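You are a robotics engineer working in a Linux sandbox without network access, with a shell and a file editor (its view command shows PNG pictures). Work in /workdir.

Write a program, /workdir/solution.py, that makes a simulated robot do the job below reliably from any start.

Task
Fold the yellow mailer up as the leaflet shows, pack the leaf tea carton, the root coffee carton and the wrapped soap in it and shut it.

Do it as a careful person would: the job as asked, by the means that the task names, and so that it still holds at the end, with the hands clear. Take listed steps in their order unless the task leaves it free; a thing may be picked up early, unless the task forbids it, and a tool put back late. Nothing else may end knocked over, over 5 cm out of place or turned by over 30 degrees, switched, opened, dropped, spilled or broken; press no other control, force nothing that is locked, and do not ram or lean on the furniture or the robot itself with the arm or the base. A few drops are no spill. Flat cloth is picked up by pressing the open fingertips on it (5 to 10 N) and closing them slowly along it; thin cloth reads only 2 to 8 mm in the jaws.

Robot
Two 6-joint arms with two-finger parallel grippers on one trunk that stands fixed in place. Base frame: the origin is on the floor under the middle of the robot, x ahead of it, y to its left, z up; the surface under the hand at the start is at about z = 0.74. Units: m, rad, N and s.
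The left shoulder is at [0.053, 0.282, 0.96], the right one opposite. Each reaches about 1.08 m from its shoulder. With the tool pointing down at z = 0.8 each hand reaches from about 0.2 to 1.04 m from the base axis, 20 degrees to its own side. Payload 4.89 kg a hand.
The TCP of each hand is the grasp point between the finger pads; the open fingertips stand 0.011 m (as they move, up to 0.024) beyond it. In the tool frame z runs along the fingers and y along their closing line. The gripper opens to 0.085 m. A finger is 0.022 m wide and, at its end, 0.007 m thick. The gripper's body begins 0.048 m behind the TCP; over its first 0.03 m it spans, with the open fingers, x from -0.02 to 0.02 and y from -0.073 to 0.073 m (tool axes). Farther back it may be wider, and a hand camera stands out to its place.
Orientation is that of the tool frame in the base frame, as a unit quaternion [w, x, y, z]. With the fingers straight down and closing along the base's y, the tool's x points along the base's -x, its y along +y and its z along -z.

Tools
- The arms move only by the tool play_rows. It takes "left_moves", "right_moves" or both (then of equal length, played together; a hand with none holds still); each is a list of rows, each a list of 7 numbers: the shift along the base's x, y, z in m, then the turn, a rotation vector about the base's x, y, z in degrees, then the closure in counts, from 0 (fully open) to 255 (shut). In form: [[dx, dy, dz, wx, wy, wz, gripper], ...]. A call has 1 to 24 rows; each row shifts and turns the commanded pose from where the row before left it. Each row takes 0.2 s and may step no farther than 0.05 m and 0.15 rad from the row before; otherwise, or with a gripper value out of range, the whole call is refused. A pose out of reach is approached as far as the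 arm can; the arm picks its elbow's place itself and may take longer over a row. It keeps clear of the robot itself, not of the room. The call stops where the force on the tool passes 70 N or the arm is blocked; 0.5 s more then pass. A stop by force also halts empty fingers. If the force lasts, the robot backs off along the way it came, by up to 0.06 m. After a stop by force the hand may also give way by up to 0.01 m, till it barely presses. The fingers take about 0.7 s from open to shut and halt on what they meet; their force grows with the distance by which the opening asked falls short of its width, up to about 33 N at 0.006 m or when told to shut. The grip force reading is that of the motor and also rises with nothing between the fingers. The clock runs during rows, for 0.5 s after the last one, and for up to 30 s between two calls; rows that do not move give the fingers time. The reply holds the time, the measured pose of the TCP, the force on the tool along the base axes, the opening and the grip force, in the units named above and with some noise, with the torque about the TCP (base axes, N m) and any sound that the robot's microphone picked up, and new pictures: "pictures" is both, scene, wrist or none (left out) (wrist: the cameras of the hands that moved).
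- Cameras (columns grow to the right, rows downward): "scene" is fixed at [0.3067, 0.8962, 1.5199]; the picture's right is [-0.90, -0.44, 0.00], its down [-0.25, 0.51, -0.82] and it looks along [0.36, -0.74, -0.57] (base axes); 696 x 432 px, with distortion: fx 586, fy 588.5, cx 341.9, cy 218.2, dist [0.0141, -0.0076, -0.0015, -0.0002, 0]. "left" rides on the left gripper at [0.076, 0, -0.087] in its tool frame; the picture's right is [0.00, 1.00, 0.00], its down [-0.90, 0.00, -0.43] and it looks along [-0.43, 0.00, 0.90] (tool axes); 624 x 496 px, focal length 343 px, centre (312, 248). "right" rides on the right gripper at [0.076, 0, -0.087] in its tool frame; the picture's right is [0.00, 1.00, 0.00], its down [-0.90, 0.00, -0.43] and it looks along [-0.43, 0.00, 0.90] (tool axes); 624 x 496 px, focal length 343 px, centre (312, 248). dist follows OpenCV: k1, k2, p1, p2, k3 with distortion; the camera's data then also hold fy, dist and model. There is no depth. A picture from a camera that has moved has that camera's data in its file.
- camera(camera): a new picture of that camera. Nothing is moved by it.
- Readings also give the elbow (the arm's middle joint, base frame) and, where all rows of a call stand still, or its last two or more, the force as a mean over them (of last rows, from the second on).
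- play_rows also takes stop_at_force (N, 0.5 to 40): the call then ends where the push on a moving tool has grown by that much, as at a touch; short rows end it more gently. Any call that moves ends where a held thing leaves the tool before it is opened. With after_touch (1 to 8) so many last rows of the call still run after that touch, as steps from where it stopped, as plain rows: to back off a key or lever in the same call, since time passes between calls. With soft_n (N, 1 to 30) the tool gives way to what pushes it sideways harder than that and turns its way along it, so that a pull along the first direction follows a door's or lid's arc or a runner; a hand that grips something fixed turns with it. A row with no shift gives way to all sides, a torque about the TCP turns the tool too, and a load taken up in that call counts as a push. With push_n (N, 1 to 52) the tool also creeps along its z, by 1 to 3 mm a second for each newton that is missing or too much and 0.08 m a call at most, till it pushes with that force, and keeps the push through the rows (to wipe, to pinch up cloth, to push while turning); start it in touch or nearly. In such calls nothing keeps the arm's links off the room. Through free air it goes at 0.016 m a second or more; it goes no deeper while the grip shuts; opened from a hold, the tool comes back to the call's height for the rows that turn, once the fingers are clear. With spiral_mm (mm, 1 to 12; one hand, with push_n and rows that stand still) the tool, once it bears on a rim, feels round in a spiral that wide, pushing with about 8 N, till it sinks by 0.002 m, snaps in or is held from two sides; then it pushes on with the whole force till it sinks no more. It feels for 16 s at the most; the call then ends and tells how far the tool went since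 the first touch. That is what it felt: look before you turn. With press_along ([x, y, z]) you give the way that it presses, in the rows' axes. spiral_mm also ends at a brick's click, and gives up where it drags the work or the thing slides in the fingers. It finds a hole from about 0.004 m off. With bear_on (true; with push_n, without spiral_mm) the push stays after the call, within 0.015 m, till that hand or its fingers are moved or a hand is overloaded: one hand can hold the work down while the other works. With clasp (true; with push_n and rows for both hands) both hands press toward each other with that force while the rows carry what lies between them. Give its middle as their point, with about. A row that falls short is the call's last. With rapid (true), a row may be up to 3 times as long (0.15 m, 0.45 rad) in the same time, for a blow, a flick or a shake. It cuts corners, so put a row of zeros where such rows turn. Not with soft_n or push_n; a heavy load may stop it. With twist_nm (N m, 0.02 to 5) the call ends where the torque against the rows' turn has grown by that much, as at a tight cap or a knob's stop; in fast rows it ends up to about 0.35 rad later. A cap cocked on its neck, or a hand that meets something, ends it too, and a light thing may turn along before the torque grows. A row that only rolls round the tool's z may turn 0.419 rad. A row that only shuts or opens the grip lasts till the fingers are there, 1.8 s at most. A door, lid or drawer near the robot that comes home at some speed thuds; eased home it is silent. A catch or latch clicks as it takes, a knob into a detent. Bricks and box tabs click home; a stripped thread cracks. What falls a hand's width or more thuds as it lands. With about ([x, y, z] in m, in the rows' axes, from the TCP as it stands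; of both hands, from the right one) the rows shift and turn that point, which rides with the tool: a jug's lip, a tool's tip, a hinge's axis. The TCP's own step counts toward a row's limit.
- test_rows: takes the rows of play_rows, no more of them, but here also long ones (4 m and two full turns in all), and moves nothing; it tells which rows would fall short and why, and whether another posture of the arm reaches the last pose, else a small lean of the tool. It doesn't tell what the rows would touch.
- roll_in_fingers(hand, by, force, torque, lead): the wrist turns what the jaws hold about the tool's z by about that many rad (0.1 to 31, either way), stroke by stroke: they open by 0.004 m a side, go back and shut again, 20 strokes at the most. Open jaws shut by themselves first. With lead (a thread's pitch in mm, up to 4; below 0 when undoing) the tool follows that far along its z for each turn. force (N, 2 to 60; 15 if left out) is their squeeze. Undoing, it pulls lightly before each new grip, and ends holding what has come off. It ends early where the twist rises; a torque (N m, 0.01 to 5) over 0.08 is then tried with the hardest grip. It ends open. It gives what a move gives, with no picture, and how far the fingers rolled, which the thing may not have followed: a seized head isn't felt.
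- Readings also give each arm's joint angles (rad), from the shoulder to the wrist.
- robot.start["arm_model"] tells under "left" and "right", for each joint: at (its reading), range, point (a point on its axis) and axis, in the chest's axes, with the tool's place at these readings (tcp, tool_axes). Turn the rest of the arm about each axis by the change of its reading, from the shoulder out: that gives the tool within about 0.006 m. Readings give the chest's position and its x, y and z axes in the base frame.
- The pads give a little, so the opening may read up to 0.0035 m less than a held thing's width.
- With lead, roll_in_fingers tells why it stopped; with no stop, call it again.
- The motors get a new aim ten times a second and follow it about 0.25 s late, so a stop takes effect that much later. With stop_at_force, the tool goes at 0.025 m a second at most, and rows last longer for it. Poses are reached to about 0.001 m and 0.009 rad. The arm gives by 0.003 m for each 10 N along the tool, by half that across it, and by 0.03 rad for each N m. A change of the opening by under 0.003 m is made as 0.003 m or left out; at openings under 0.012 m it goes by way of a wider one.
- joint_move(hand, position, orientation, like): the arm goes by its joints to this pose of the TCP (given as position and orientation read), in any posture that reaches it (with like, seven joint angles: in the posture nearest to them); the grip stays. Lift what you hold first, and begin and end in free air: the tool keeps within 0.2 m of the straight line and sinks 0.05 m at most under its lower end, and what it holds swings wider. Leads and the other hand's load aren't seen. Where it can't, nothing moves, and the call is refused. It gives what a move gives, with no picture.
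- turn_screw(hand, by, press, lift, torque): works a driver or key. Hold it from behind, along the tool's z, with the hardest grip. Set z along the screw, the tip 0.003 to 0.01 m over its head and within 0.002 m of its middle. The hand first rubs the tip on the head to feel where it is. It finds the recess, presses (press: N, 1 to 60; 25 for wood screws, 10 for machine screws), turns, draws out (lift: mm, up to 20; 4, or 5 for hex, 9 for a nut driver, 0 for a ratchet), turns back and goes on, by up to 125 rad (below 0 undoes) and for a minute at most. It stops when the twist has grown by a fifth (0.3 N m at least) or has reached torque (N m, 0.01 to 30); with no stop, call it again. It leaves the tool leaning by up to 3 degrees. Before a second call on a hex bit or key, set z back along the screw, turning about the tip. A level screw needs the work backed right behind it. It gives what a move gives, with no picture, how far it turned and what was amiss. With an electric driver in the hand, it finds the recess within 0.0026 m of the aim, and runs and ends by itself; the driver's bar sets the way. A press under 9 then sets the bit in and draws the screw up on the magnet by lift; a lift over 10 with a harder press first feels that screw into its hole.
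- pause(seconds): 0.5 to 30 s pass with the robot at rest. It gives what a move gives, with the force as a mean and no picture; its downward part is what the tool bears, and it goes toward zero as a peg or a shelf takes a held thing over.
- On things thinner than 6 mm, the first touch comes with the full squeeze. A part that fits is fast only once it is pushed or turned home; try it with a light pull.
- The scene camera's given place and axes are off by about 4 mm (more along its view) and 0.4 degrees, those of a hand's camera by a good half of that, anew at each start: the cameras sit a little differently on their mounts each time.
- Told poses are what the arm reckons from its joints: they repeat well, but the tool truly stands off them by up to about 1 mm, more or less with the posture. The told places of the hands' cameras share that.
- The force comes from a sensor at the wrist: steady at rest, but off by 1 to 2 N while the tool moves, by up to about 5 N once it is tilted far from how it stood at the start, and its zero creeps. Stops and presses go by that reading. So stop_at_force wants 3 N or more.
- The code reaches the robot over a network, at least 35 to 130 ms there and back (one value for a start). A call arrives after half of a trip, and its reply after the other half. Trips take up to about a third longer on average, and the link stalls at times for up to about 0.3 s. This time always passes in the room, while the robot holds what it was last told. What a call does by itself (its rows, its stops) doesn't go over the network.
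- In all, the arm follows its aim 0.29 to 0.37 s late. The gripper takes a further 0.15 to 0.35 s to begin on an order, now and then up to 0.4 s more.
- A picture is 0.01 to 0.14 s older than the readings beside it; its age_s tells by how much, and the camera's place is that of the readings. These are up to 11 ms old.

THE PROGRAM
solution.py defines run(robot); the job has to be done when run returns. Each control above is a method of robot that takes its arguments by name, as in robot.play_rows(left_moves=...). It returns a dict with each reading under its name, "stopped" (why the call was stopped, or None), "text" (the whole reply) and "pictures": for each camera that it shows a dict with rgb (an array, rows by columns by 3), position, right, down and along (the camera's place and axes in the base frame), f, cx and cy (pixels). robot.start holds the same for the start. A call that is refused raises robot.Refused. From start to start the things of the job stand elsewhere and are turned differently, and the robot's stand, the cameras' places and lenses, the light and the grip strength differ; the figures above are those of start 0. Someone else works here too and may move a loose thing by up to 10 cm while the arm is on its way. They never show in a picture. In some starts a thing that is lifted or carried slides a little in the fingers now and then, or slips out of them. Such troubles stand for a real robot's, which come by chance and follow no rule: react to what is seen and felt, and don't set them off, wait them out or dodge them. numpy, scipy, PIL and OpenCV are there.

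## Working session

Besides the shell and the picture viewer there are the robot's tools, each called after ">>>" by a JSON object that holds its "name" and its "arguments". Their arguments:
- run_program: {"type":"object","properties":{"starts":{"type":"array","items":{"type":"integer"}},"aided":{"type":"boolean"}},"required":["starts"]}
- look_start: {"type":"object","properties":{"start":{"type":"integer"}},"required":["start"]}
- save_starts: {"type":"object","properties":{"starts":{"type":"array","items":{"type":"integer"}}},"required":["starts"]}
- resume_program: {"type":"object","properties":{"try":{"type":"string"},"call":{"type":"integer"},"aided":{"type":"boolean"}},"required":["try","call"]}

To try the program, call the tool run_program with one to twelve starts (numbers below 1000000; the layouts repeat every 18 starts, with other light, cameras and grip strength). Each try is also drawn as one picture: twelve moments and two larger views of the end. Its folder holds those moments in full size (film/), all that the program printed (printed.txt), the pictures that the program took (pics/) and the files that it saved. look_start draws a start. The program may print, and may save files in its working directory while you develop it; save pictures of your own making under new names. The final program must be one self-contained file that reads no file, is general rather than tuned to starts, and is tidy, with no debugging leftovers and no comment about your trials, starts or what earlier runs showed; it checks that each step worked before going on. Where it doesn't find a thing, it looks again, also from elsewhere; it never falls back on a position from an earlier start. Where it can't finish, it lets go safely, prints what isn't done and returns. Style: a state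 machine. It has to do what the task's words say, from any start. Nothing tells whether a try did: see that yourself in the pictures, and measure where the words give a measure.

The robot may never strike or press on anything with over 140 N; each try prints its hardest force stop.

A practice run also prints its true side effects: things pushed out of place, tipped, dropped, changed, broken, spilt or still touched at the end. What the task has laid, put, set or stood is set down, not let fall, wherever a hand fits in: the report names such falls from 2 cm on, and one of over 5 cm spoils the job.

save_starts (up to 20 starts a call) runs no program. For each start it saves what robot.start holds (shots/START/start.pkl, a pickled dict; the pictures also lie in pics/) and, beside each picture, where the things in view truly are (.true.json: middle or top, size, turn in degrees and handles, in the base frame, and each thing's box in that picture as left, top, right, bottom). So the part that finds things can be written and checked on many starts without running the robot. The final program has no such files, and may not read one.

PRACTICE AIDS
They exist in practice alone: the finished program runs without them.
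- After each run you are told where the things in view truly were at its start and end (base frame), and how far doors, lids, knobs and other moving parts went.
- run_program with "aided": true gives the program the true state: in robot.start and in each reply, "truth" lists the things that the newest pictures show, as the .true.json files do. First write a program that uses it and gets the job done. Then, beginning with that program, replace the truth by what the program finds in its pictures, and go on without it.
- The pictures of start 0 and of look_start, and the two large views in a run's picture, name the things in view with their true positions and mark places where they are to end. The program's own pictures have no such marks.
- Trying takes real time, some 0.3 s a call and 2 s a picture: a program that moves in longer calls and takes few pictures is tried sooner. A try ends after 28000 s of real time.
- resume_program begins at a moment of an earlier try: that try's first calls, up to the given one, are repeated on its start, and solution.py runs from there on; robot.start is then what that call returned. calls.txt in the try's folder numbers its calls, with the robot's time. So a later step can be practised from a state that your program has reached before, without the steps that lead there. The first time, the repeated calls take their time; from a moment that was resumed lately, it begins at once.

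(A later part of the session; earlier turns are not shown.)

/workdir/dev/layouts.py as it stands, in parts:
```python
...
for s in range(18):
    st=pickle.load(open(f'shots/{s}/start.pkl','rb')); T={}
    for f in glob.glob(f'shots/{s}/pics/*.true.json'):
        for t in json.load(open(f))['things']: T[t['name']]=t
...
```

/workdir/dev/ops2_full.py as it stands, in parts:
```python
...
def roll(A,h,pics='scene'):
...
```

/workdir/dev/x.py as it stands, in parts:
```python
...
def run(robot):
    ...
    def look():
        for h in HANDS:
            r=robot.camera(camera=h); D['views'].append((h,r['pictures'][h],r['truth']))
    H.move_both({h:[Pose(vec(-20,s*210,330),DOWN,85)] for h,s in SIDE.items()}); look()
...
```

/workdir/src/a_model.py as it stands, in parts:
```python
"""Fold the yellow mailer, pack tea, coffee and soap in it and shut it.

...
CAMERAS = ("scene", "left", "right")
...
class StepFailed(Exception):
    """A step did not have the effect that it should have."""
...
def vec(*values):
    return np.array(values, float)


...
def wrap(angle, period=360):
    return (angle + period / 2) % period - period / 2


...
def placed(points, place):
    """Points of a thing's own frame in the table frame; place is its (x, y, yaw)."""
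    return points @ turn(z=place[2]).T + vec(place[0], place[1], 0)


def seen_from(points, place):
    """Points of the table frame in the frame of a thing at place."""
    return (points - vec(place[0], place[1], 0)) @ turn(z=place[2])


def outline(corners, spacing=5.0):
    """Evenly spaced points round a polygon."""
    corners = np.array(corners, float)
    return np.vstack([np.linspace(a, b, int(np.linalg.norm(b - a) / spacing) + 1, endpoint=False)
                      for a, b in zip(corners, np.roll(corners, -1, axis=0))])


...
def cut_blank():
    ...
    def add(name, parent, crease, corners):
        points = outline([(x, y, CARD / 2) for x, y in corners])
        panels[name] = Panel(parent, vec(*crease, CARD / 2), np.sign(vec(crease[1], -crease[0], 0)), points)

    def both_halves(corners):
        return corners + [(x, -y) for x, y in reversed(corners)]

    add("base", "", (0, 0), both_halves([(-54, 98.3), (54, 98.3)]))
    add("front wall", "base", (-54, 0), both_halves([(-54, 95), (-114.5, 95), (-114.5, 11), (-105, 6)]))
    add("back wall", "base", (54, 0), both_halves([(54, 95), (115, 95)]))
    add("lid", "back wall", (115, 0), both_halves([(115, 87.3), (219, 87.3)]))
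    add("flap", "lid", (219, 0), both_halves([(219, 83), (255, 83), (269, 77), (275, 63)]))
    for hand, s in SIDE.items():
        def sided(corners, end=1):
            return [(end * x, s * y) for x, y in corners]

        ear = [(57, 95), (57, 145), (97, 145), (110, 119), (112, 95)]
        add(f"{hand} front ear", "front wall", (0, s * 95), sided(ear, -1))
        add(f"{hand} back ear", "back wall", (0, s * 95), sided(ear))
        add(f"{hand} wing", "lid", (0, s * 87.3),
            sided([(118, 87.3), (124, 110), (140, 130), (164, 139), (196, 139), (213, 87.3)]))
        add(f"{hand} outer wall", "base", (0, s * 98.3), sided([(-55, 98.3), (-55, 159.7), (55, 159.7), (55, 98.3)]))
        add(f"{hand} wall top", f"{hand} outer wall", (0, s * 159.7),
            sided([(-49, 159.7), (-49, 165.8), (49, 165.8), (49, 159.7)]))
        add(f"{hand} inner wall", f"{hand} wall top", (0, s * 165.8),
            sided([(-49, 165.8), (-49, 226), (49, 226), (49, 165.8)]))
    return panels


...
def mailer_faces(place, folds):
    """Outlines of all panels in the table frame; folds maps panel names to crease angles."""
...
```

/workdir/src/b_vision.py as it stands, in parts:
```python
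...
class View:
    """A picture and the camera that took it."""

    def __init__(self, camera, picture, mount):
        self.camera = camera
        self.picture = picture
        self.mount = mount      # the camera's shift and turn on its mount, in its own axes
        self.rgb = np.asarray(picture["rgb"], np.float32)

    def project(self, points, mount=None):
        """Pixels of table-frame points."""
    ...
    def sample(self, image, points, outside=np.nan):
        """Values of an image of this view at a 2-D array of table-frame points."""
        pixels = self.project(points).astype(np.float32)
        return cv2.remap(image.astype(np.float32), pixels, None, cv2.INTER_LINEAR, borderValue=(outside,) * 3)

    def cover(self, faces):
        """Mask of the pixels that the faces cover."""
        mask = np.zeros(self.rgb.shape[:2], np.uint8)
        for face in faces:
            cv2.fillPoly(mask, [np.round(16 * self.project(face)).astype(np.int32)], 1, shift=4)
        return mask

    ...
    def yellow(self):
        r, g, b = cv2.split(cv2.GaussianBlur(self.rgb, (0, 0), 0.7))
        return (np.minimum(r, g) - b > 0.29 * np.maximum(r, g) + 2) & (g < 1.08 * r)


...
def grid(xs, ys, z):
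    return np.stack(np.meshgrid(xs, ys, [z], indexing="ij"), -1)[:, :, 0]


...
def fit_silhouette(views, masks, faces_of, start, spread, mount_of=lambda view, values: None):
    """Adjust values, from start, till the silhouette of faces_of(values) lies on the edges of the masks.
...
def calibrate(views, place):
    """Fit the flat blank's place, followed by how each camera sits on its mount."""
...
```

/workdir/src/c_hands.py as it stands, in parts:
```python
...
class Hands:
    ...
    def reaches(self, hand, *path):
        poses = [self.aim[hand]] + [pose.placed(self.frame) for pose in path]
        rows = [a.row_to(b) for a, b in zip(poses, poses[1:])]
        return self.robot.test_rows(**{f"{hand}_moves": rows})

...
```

View /workdir/tmp/a.png

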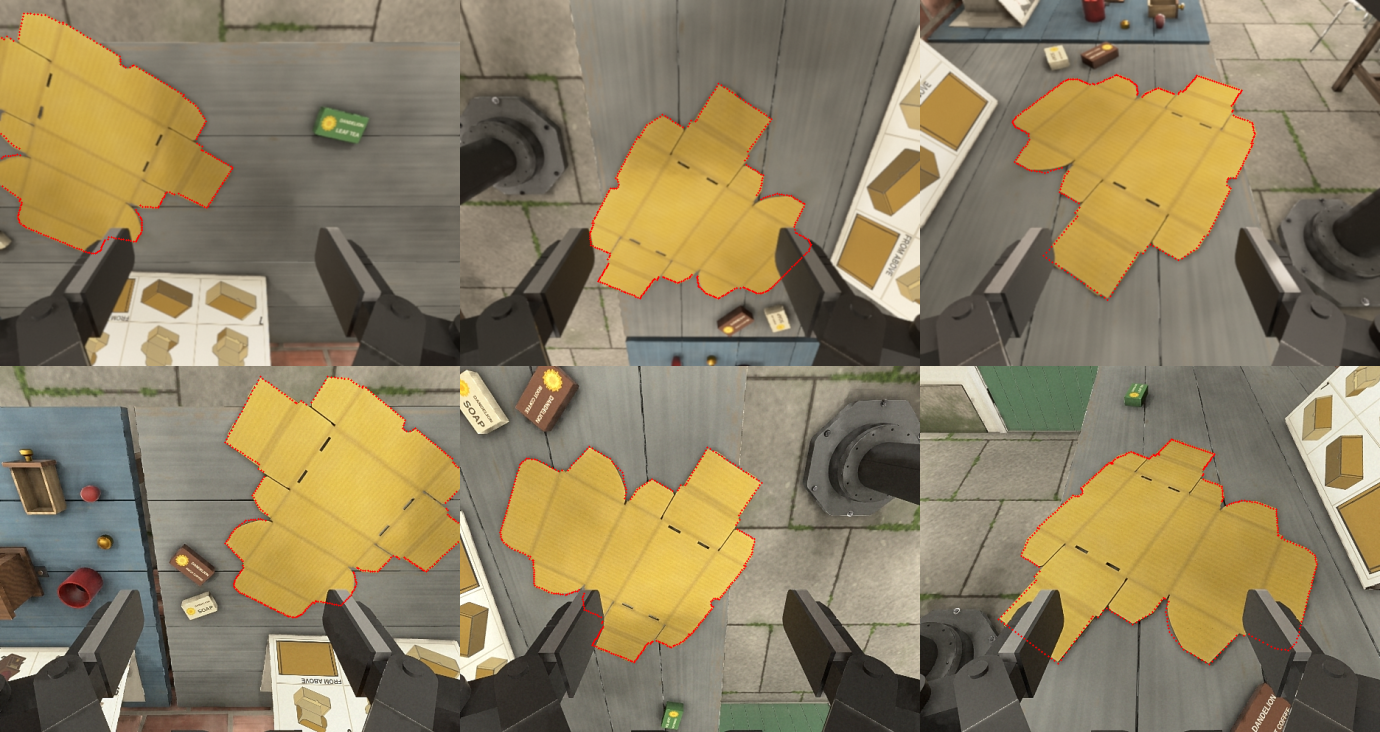

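```bash
cd /workdir && cat > dev/load.py <<'EOF'
import sys,json,glob,pickle,time
exec(open('src/a_model.py').read()+open('src/b_vision.py').read())
np.set_printoptions(precision=2,suppress=True,linewidth=200)
def truth(T,n='yellow mailer'):
    m=[t for t in T if t['name']==n]
    if not m: return None
    m=m[0]; return vec(m['centre'][0]*1000,m['centre'][1]*1000,m['yaw']+(90 if n=='yellow mailer' else 0))
def survey(s):
    D=pickle.load(open(f'runs/032_start{s}/survey.pkl','rb')); st=D['start']; tr=truth(st['truth'])
    V=[View(c,st['pictures'][c],np.zeros(6)) for c in CAMERAS]+[View(h,p,np.zeros(6)) for h,p,_ in D['views']]
    f=calibrate(V,tr)
    for v in V: v.mount=f.values[3:].reshape(3,6)[CAMERAS.index(v.camera)]
    return D,V,f
def shot(s):
    st=pickle.load(open(f'shots/{s}/start.pkl','rb')); T=sum([json.load(open(f))['things'] for f in glob.glob(f'shots/{s}/pics/*.true.json')],[])
    return [View(c,st['pictures'][c],np.zeros(6)) for c in CAMERAS],T
EOF
cat > tmp/t.py <<'EOF'
exec(open('dev/load.py').read())
xs=np.arange(285,-125,-0.5); ys=np.arange(240,-10,-0.5); A=[]
for s in (18,19,20):
    D,V,f=survey(s)
    for v in V[3:7]:
        for m in (1,-1): A.append(v.sample(v.yellow,placed(grid(xs,m*ys,2),f.values)))
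A=np.nanmedian(A,0); im=cv2.cvtColor((np.nan_to_num(A)*200).astype(np.uint8),cv2.COLOR_GRAY2BGR)
c=max(cv2.findContours((A>0.5).astype(np.uint8),0,1)[0],key=len); c=cv2.approxPolyDP(c,1.6,True)[:,0]
print([(xs[j],ys[i]) for i,j in c.tolist()].__repr__().replace('np.float64','').replace('((','(').replace('))',')').replace('), (',', '))
EOF
python3 tmp/t.py 2>/dev/null
```

```text
[(274.5, 62.0, 271.5, 71.5, 266.5, 77.5, 262.5, 80.0, 253.5, 82.5, 225.5, 82.0, 221.5, 83.5, 217.5, 87.5, 214.0, 88.5, 211.5, 91.5, 197.0, 133.5, 194.0, 138.0, 190.5, 139.0, 164.0, 139.0, 158.0, 137.0, 148.0, 130.5, 133.0, 117.5, 122.5, 104.5, 119.0, 95.5, 117.0, 93.5, 114.5, 95.5, 113.0, 99.0, 111.0, 121.0, 98.0, 143.0, 95.0, 145.0, 63.5, 145.0, 59.5, 143.5, 56.5, 144.5, 55.5, 157.0, 52.0, 161.5, 51.0, 165.0, 49.5, 212.0, 48.5, 221.0, 46.5, 224.5, 41.5, 225.0, 35.5, 227.5, 24.5, 227.5, 15.0, 225.0, -11.0, 225.0, -19.0, 227.5, -28.5, 228.0, -36.5, 227.0, -41.0, 225.0, -45.0, 225.0, -48.0, 222.0, -50.5, 165.0, -55.0, 157.0, -55.5, 145.5, -57.5, 143.5, -63.5, 145.5, -95.0, 145.0, -99.0, 141.5, -111.0, 119.5, -112.0, 99.0, -115.0, 90.5, -115.0, 18.5, -114.0, 12.0, -105.5, 4.5, -104.5, -2.0, -107.5, -7.0, -112.0, -9.5, 274.5, -9.5)]
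```

```bash
cd /workdir && python3 - <<'EOF'
s=open('src/a_model.py').read()
s=s.replace("(-114.5, 95), (-114.5, 11), (-105, 6)","(-115, 95), (-115, 11), (-106, 6)").replace("(219, 83), (255, 83), (269, 77), (275, 63)","(219, 82.5), (255, 82.5), (266.5, 78), (272, 71), (274.5, 62)").replace("(110, 119), (112, 95)","(111, 120), (112, 95)")
s=s.replace("[(118, 87.3), (124, 110), (140, 130), (164, 139), (196, 139), (213, 87.3)]","[(117, 87.3), (122, 104), (133, 118), (148, 131), (162, 139), (195, 139), (213, 87.3)]")
s=s.replace("[(-49, 159.7), (-49, 165.8), (49, 165.8), (49, 159.7)]","[(-51, 159.7), (-51, 165.8), (51, 165.8), (51, 159.7)]").replace("[(-49, 165.8), (-49, 226), (49, 226), (49, 165.8)]","[(-50.5, 165.8), (-48.5, 226), (48.5, 226), (50.5, 165.8)]")
open('src/a_model.py','w').write(s)
EOF
cat > tmp/t.py <<'EOF'
exec(open('dev/load.py').read())
G={'leaf tea carton':(75,42,20),'root coffee carton':(75,42,20),'wrapped soap':(62,40,18)}
R={n:[] for n in G}; tab=[]; tiles={n:[] for n in G}
for s in range(36):
    V,T=shot(s)
    for v in V[1:]:
        for n,(l,w,h) in G.items():
            p=truth(T,n); top=v.sample(v.rgb,placed(grid(np.arange(-l/2+6,l/2-6),np.arange(-w/2+6,w/2-6),h),p))
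            ring=v.sample(v.rgb,placed(outline([(-70,-55,0),(70,-55,0),(70,55,0),(-70,55,0)]),p)[None])[0]
            if np.isnan(top).any() or v.project(vec(p[0],p[1],h))[1]>290: continue
            t=np.nanmedian(ring,0); c=np.median(top.reshape(-1,3),0); R[n].append(c/t); tab.append(np.r_[t/t[1],t[1]])
            tiles[n].append(np.nan_to_num(v.sample(v.rgb,placed(grid(np.arange(-60,60),np.arange(-45,45),h),p)))[:,:,::-1])
for n in G: r=np.array(R[n]); print(n,len(r),r.mean(0),r.min(0),r.max(0),(r/r[:,1:2]).min(0),(r/r[:,1:2]).max(0))
print(np.min(tab,0),np.max(tab,0))
cv2.imwrite('tmp/a.png',np.vstack([np.hstack((tiles[n]*4)[:15]) for n in G]))
EOF
python3 tmp/t.py
```

```text
leaf tea carton 19 [0.93 1.17 0.72] [0.78 1.1  0.64] [1.03 1.26 0.77] [0.7  1.   0.58] [0.84 1.   0.65]
root coffee carton 19 [0.97 0.71 0.55] [0.9  0.64 0.51] [1.05 0.81 0.63] [1.3  1.   0.66] [1.43 1.   0.86]
wrapped soap 4 [1.8  1.67 1.44] [1.75 1.61 1.38] [1.88 1.72 1.51] [1.05 1.   0.85] [1.13 1.   0.88]
[ 0.94  1.    0.87 86.38] [  1.07   1.     1.03 158.09][ WARN:0@1.126] global loadsave.cpp:1063 imwrite_ Unsupported depth image for selected encoder is fallbacked to CV_8U.
```

View /workdir/tmp/a.png

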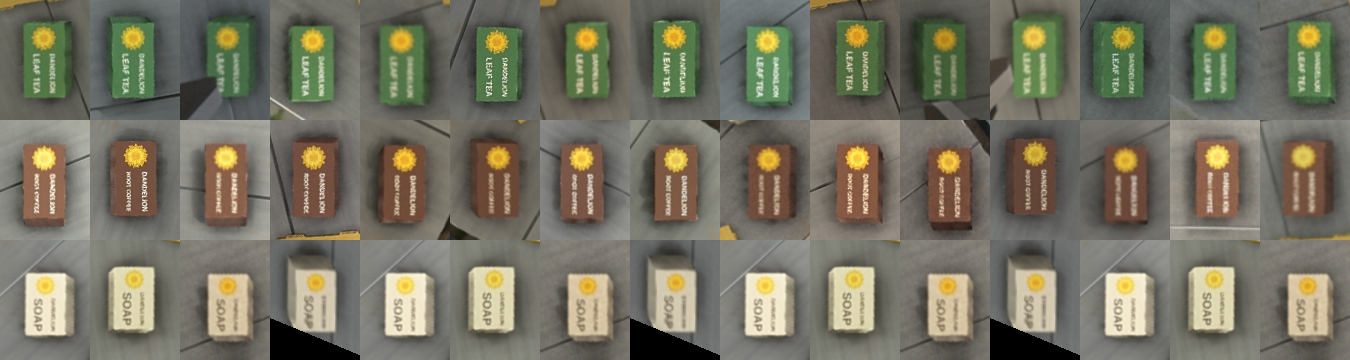

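```bash
cd /workdir && cat >> src/a_model.py <<'EOF'


class Good(NamedTuple):
    name: str
    colour: str
    length: float
    width: float
    height: float
    slot: int   # its place in the mailer: 1 left, -1 right, 0 in the middle

    def faces(self, place, floor):
        """Outlines of its top and, where their colour stands out, its sides."""
        top = vec(*[(x * self.length / 2, y * self.width / 2, floor + self.height)
                    for x, y in ((1, 1), (1, -1), (-1, -1), (-1, 1))])
        drop = vec(0, 0, self.height)
        sides = [] if self.colour == "cream" else [[a, b, b - drop, a - drop] for a, b in zip(top, np.roll(top, 1, 0))]
        return [placed(outline(corners, 3), place) for corners in [top, *sides]]


GOODS = (Good("leaf tea carton", "green", 75, 42, 20, 1),
         Good("root coffee carton", "brown", 75, 42, 20, -1),
         Good("wrapped soap", "cream", 62, 40, 18, 0))
EOF
python3 - <<'EOF'
s=open('src/b_vision.py').read()
s=s.replace('''    def __init__(self, camera, picture, mount):
''','''    def __init__(self, camera, picture, mount, table_rgb=None):
''').replace('''        self.rgb = np.asarray(picture["rgb"], np.float32)
''','''        self.table_rgb = table_rgb
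        self.rgb = cv2.GaussianBlur(np.asarray(picture["rgb"], np.float32), (0, 0), 0.7)
''').replace('''cv2.split(cv2.GaussianBlur(self.rgb, (0, 0), 0.7))
        return (np.minimum(r, g) - b > 0.29 * np.maximum(r, g) + 2) & (g < 1.08 * r)
''','''cv2.split(self.rgb)
        return (np.minimum(r, g) - b > 0.29 * np.maximum(r, g) + 2) & (g < 1.08 * r)

    def coloured(self, colour):
        """Mask of a colour, judged against the grey of the table."""
        r, g, b = cv2.split(self.rgb / self.table_rgb)
        if colour == "green":
            return (g > 1.13 * r + 0.02) & (g > 1.2 * b)
        if colour == "brown":
            return (r > 1.18 * g + 0.02) & (r - g > 0.8 * (g - b))
        if colour == "cream":
            return (g > 1.25) & (r > 1.06 * b) & (r > 0.95 * g) & (r < 1.2 * g) & ~self.yellow
        return (np.maximum(r, b) < 1.15 * g) & (np.minimum(r, b) > 0.85 * g) & (g < 1.35)
''')
s+='''

def measure_fold(views, place, folds, name):
    """The angle of one crease that explains the yellow in the views best; the nearest to folds on a tie."""
    def score(angle):
        faces = mailer_faces(place, {**folds, name: angle})
        agreement = sum(np.sum(view.yellow[view.cover(faces) > 0] - 0.35) for view in views)
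        return agreement - 2 * abs(angle - folds.get(name, 0))

    rough = max(range(-30, 131, 10), key=score)
    return max(range(rough - 8, rough + 9, 2), key=score)


def spot_good(view, good, middle, span, floor):
    """Best match of a good's top in a square of the table: (score, place)."""
    cell = 2.0
    xs, ys = (centre + np.arange(-span - 60, span + 60, cell) for centre in middle[:2])
    plane = grid(xs, ys, floor + good.height)
    body, yellow, table = (view.sample(mask, plane, 0)
                           for mask in (view.coloured(good.colour), view.yellow, view.coloured("grey")))
    window = np.arange(-56, 57, cell)
    best = (-np.inf, None)
    for yaw in range(-180, 180, 10):
        x, y, _ = np.moveaxis(seen_from(grid(window, window, 0), (0, 0, yaw)), -1, 0)
        beyond = np.maximum(np.abs(x) - good.length / 2, np.abs(y) - good.width / 2)
        from_flower = np.hypot(x + 0.3 * good.length, y)
        flower, face, ring = (mask.astype(np.float32) / mask.sum() for mask in (
            from_flower < 8, (beyond < 0) & (from_flower > 13), (beyond > 2) & (beyond < 14)))
        score = (cv2.filter2D(body, -1, face - 0.7 * ring) + cv2.filter2D(table, -1, 0.3 * ring)
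                 + cv2.filter2D(yellow, -1, 0.4 * flower - face + 0.3 * ring))
        i, j = np.unravel_index(score.argmax(), score.shape)
        if score[i, j] > best[0]:
            best = score[i, j], vec(xs[i], ys[j], yaw)
    return best


def find_good(views, good, middle, span, floor=0.0):
    """The place of a good within span of middle, or None."""
    score, place, view = max(((*spot_good(view, good, middle, span, floor), view) for view in views),
                             key=lambda match: match[0])
    if score < 0.8:
        return None
    top = good.faces(place, floor)[0]
    printed = view.cover([top.mean(0) + 0.85 * (top - top.mean(0))]) > 0
    mask = view.coloured(good.colour) | printed | (view.yellow & (view.cover([top]) > 0))
    mask = cv2.morphologyEx(mask.astype(np.uint8), cv2.MORPH_CLOSE, np.ones((5, 5), np.uint8)) > 0
    return fit_silhouette([view], [mask], lambda values: good.faces(values, floor), place, [5, 5, 10]).values


class Eyes:
    """The cameras, with what has been learnt of their mounts and of the table's colour in them."""

    def __init__(self, robot):
        self.robot = robot
        self.mounts = {camera: np.zeros(6) for camera in CAMERAS}
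        self.table_rgb = {camera: np.ones(3, np.float32) for camera in CAMERAS}

    def look(self, *cameras):
        return [View(camera, self.robot.camera(camera=camera)["pictures"][camera],
                     self.mounts[camera], self.table_rgb[camera]) for camera in cameras or CAMERAS]

    def learn(self, views, place):
        """Calibrate on views of the flat blank, those views included; returns the blank's place."""
        fit = calibrate(views, place)
        if fit.share < 0.6:
            raise StepFailed("the views of the blank do not agree")
        around = placed(grid(np.arange(0, 200, 5), np.arange(-300, 301, 5), 0), (*fit.values[:2], 0))
        for camera, mount in zip(CAMERAS, fit.values[3:].reshape(-1, 6)):
            self.mounts[camera][:] = mount
            colours = np.vstack([view.sample(view.rgb, around)[view.sample(view.yellow, around) == 0]
                                 for view in views if view.camera == camera])
            if len(colours):
                self.table_rgb[camera][:] = np.median(colours, axis=0)
        return fit.values[:3]
'''
open('src/b_vision.py','w').write(s)
s=open('src/c_hands.py').read()
s=s.replace('''return self.robot.test_rows(**{f"{hand}_moves": rows})''','''return "fall short" not in self.robot.test_rows(**{f"{hand}_moves": rows})["text"]''')
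open('src/c_hands.py','w').write(s)
EOF
cat > tmp/t.py <<'EOF'
exec(open('dev/load.py').read())
for s in (18,19,20):
    D,V,f=survey(s); E=Eyes(None)
    V=[View(v.camera,v.picture,E.mounts[v.camera],E.table_rgb[v.camera]) for v in V]; p=E.learn(V,f.values[:3]); print(p-truth(D['start']['truth']),E.table_rgb['left'])
    for g in GOODS:
        tr=truth(D['start']['truth'],g.name); t=time.time(); out=[]
        for v in V[3:7]:
            sc,pl=spot_good(v,g,p,450,0); out.append((round(float(sc),2),int(np.linalg.norm((pl-tr)[:2]))))
        q=find_good(V[3:5],g,tr,40); print(g.name,out,round(time.time()-t,1),(q-tr)[:2],round(wrap(q[2]-tr[2]),1))
EOF
python3 tmp/t.py
```

```text
[-1.   -1.51 -0.37] [100.97  95.35  84.93]
leaf tea carton [(1.56, 2), (0.7, 522), (1.44, 2), (1.47, 1)] 4.7 [-0.82 -1.15] -0.3
root coffee carton [(0.68, 568), (1.56, 3), (1.46, 1), (1.42, 1)] 4.6 [-0.11 -1.48] 0.3
wrapped soap [(1.01, 419), (1.66, 2), (1.1, 6), (1.64, 2)] 4.4 [-1.96 -0.78] -0.0
[ 0.57  0.1  -0.37] [83.36 81.29 74.72]
leaf tea carton [(1.55, 2), (0.7, 668), (0.65, 670), (1.38, 1)] 4.4 [ 0.24 -0.29] 0.8
root coffee carton [(0.68, 619), (1.5, 1), (1.25, 7), (1.29, 1)] 4.7 [0.96 0.11] -0.8
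wrapped soap [(0.93, 674), (1.68, 0), (1.62, 0), (1.14, 317)] 4.6 [ 0.15 -0.6 ] 0.1
[0.05 0.91 0.13] [119.05 113.18 100.64]
leaf tea carton [(1.54, 1), (0.69, 703), (0.69, 699), (1.49, 1)] 4.6 [-0.59  1.83] 0.4
root coffee carton [(0.67, 691), (1.49, 3), (1.23, 9), (1.42, 5)] 4.7 [1.9  1.34] -0.5
wrapped soap [(0.92, 556), (1.54, 0), (1.64, 2), (1.25, 6)] 4.6 [-1.06  1.98] 1.0
```

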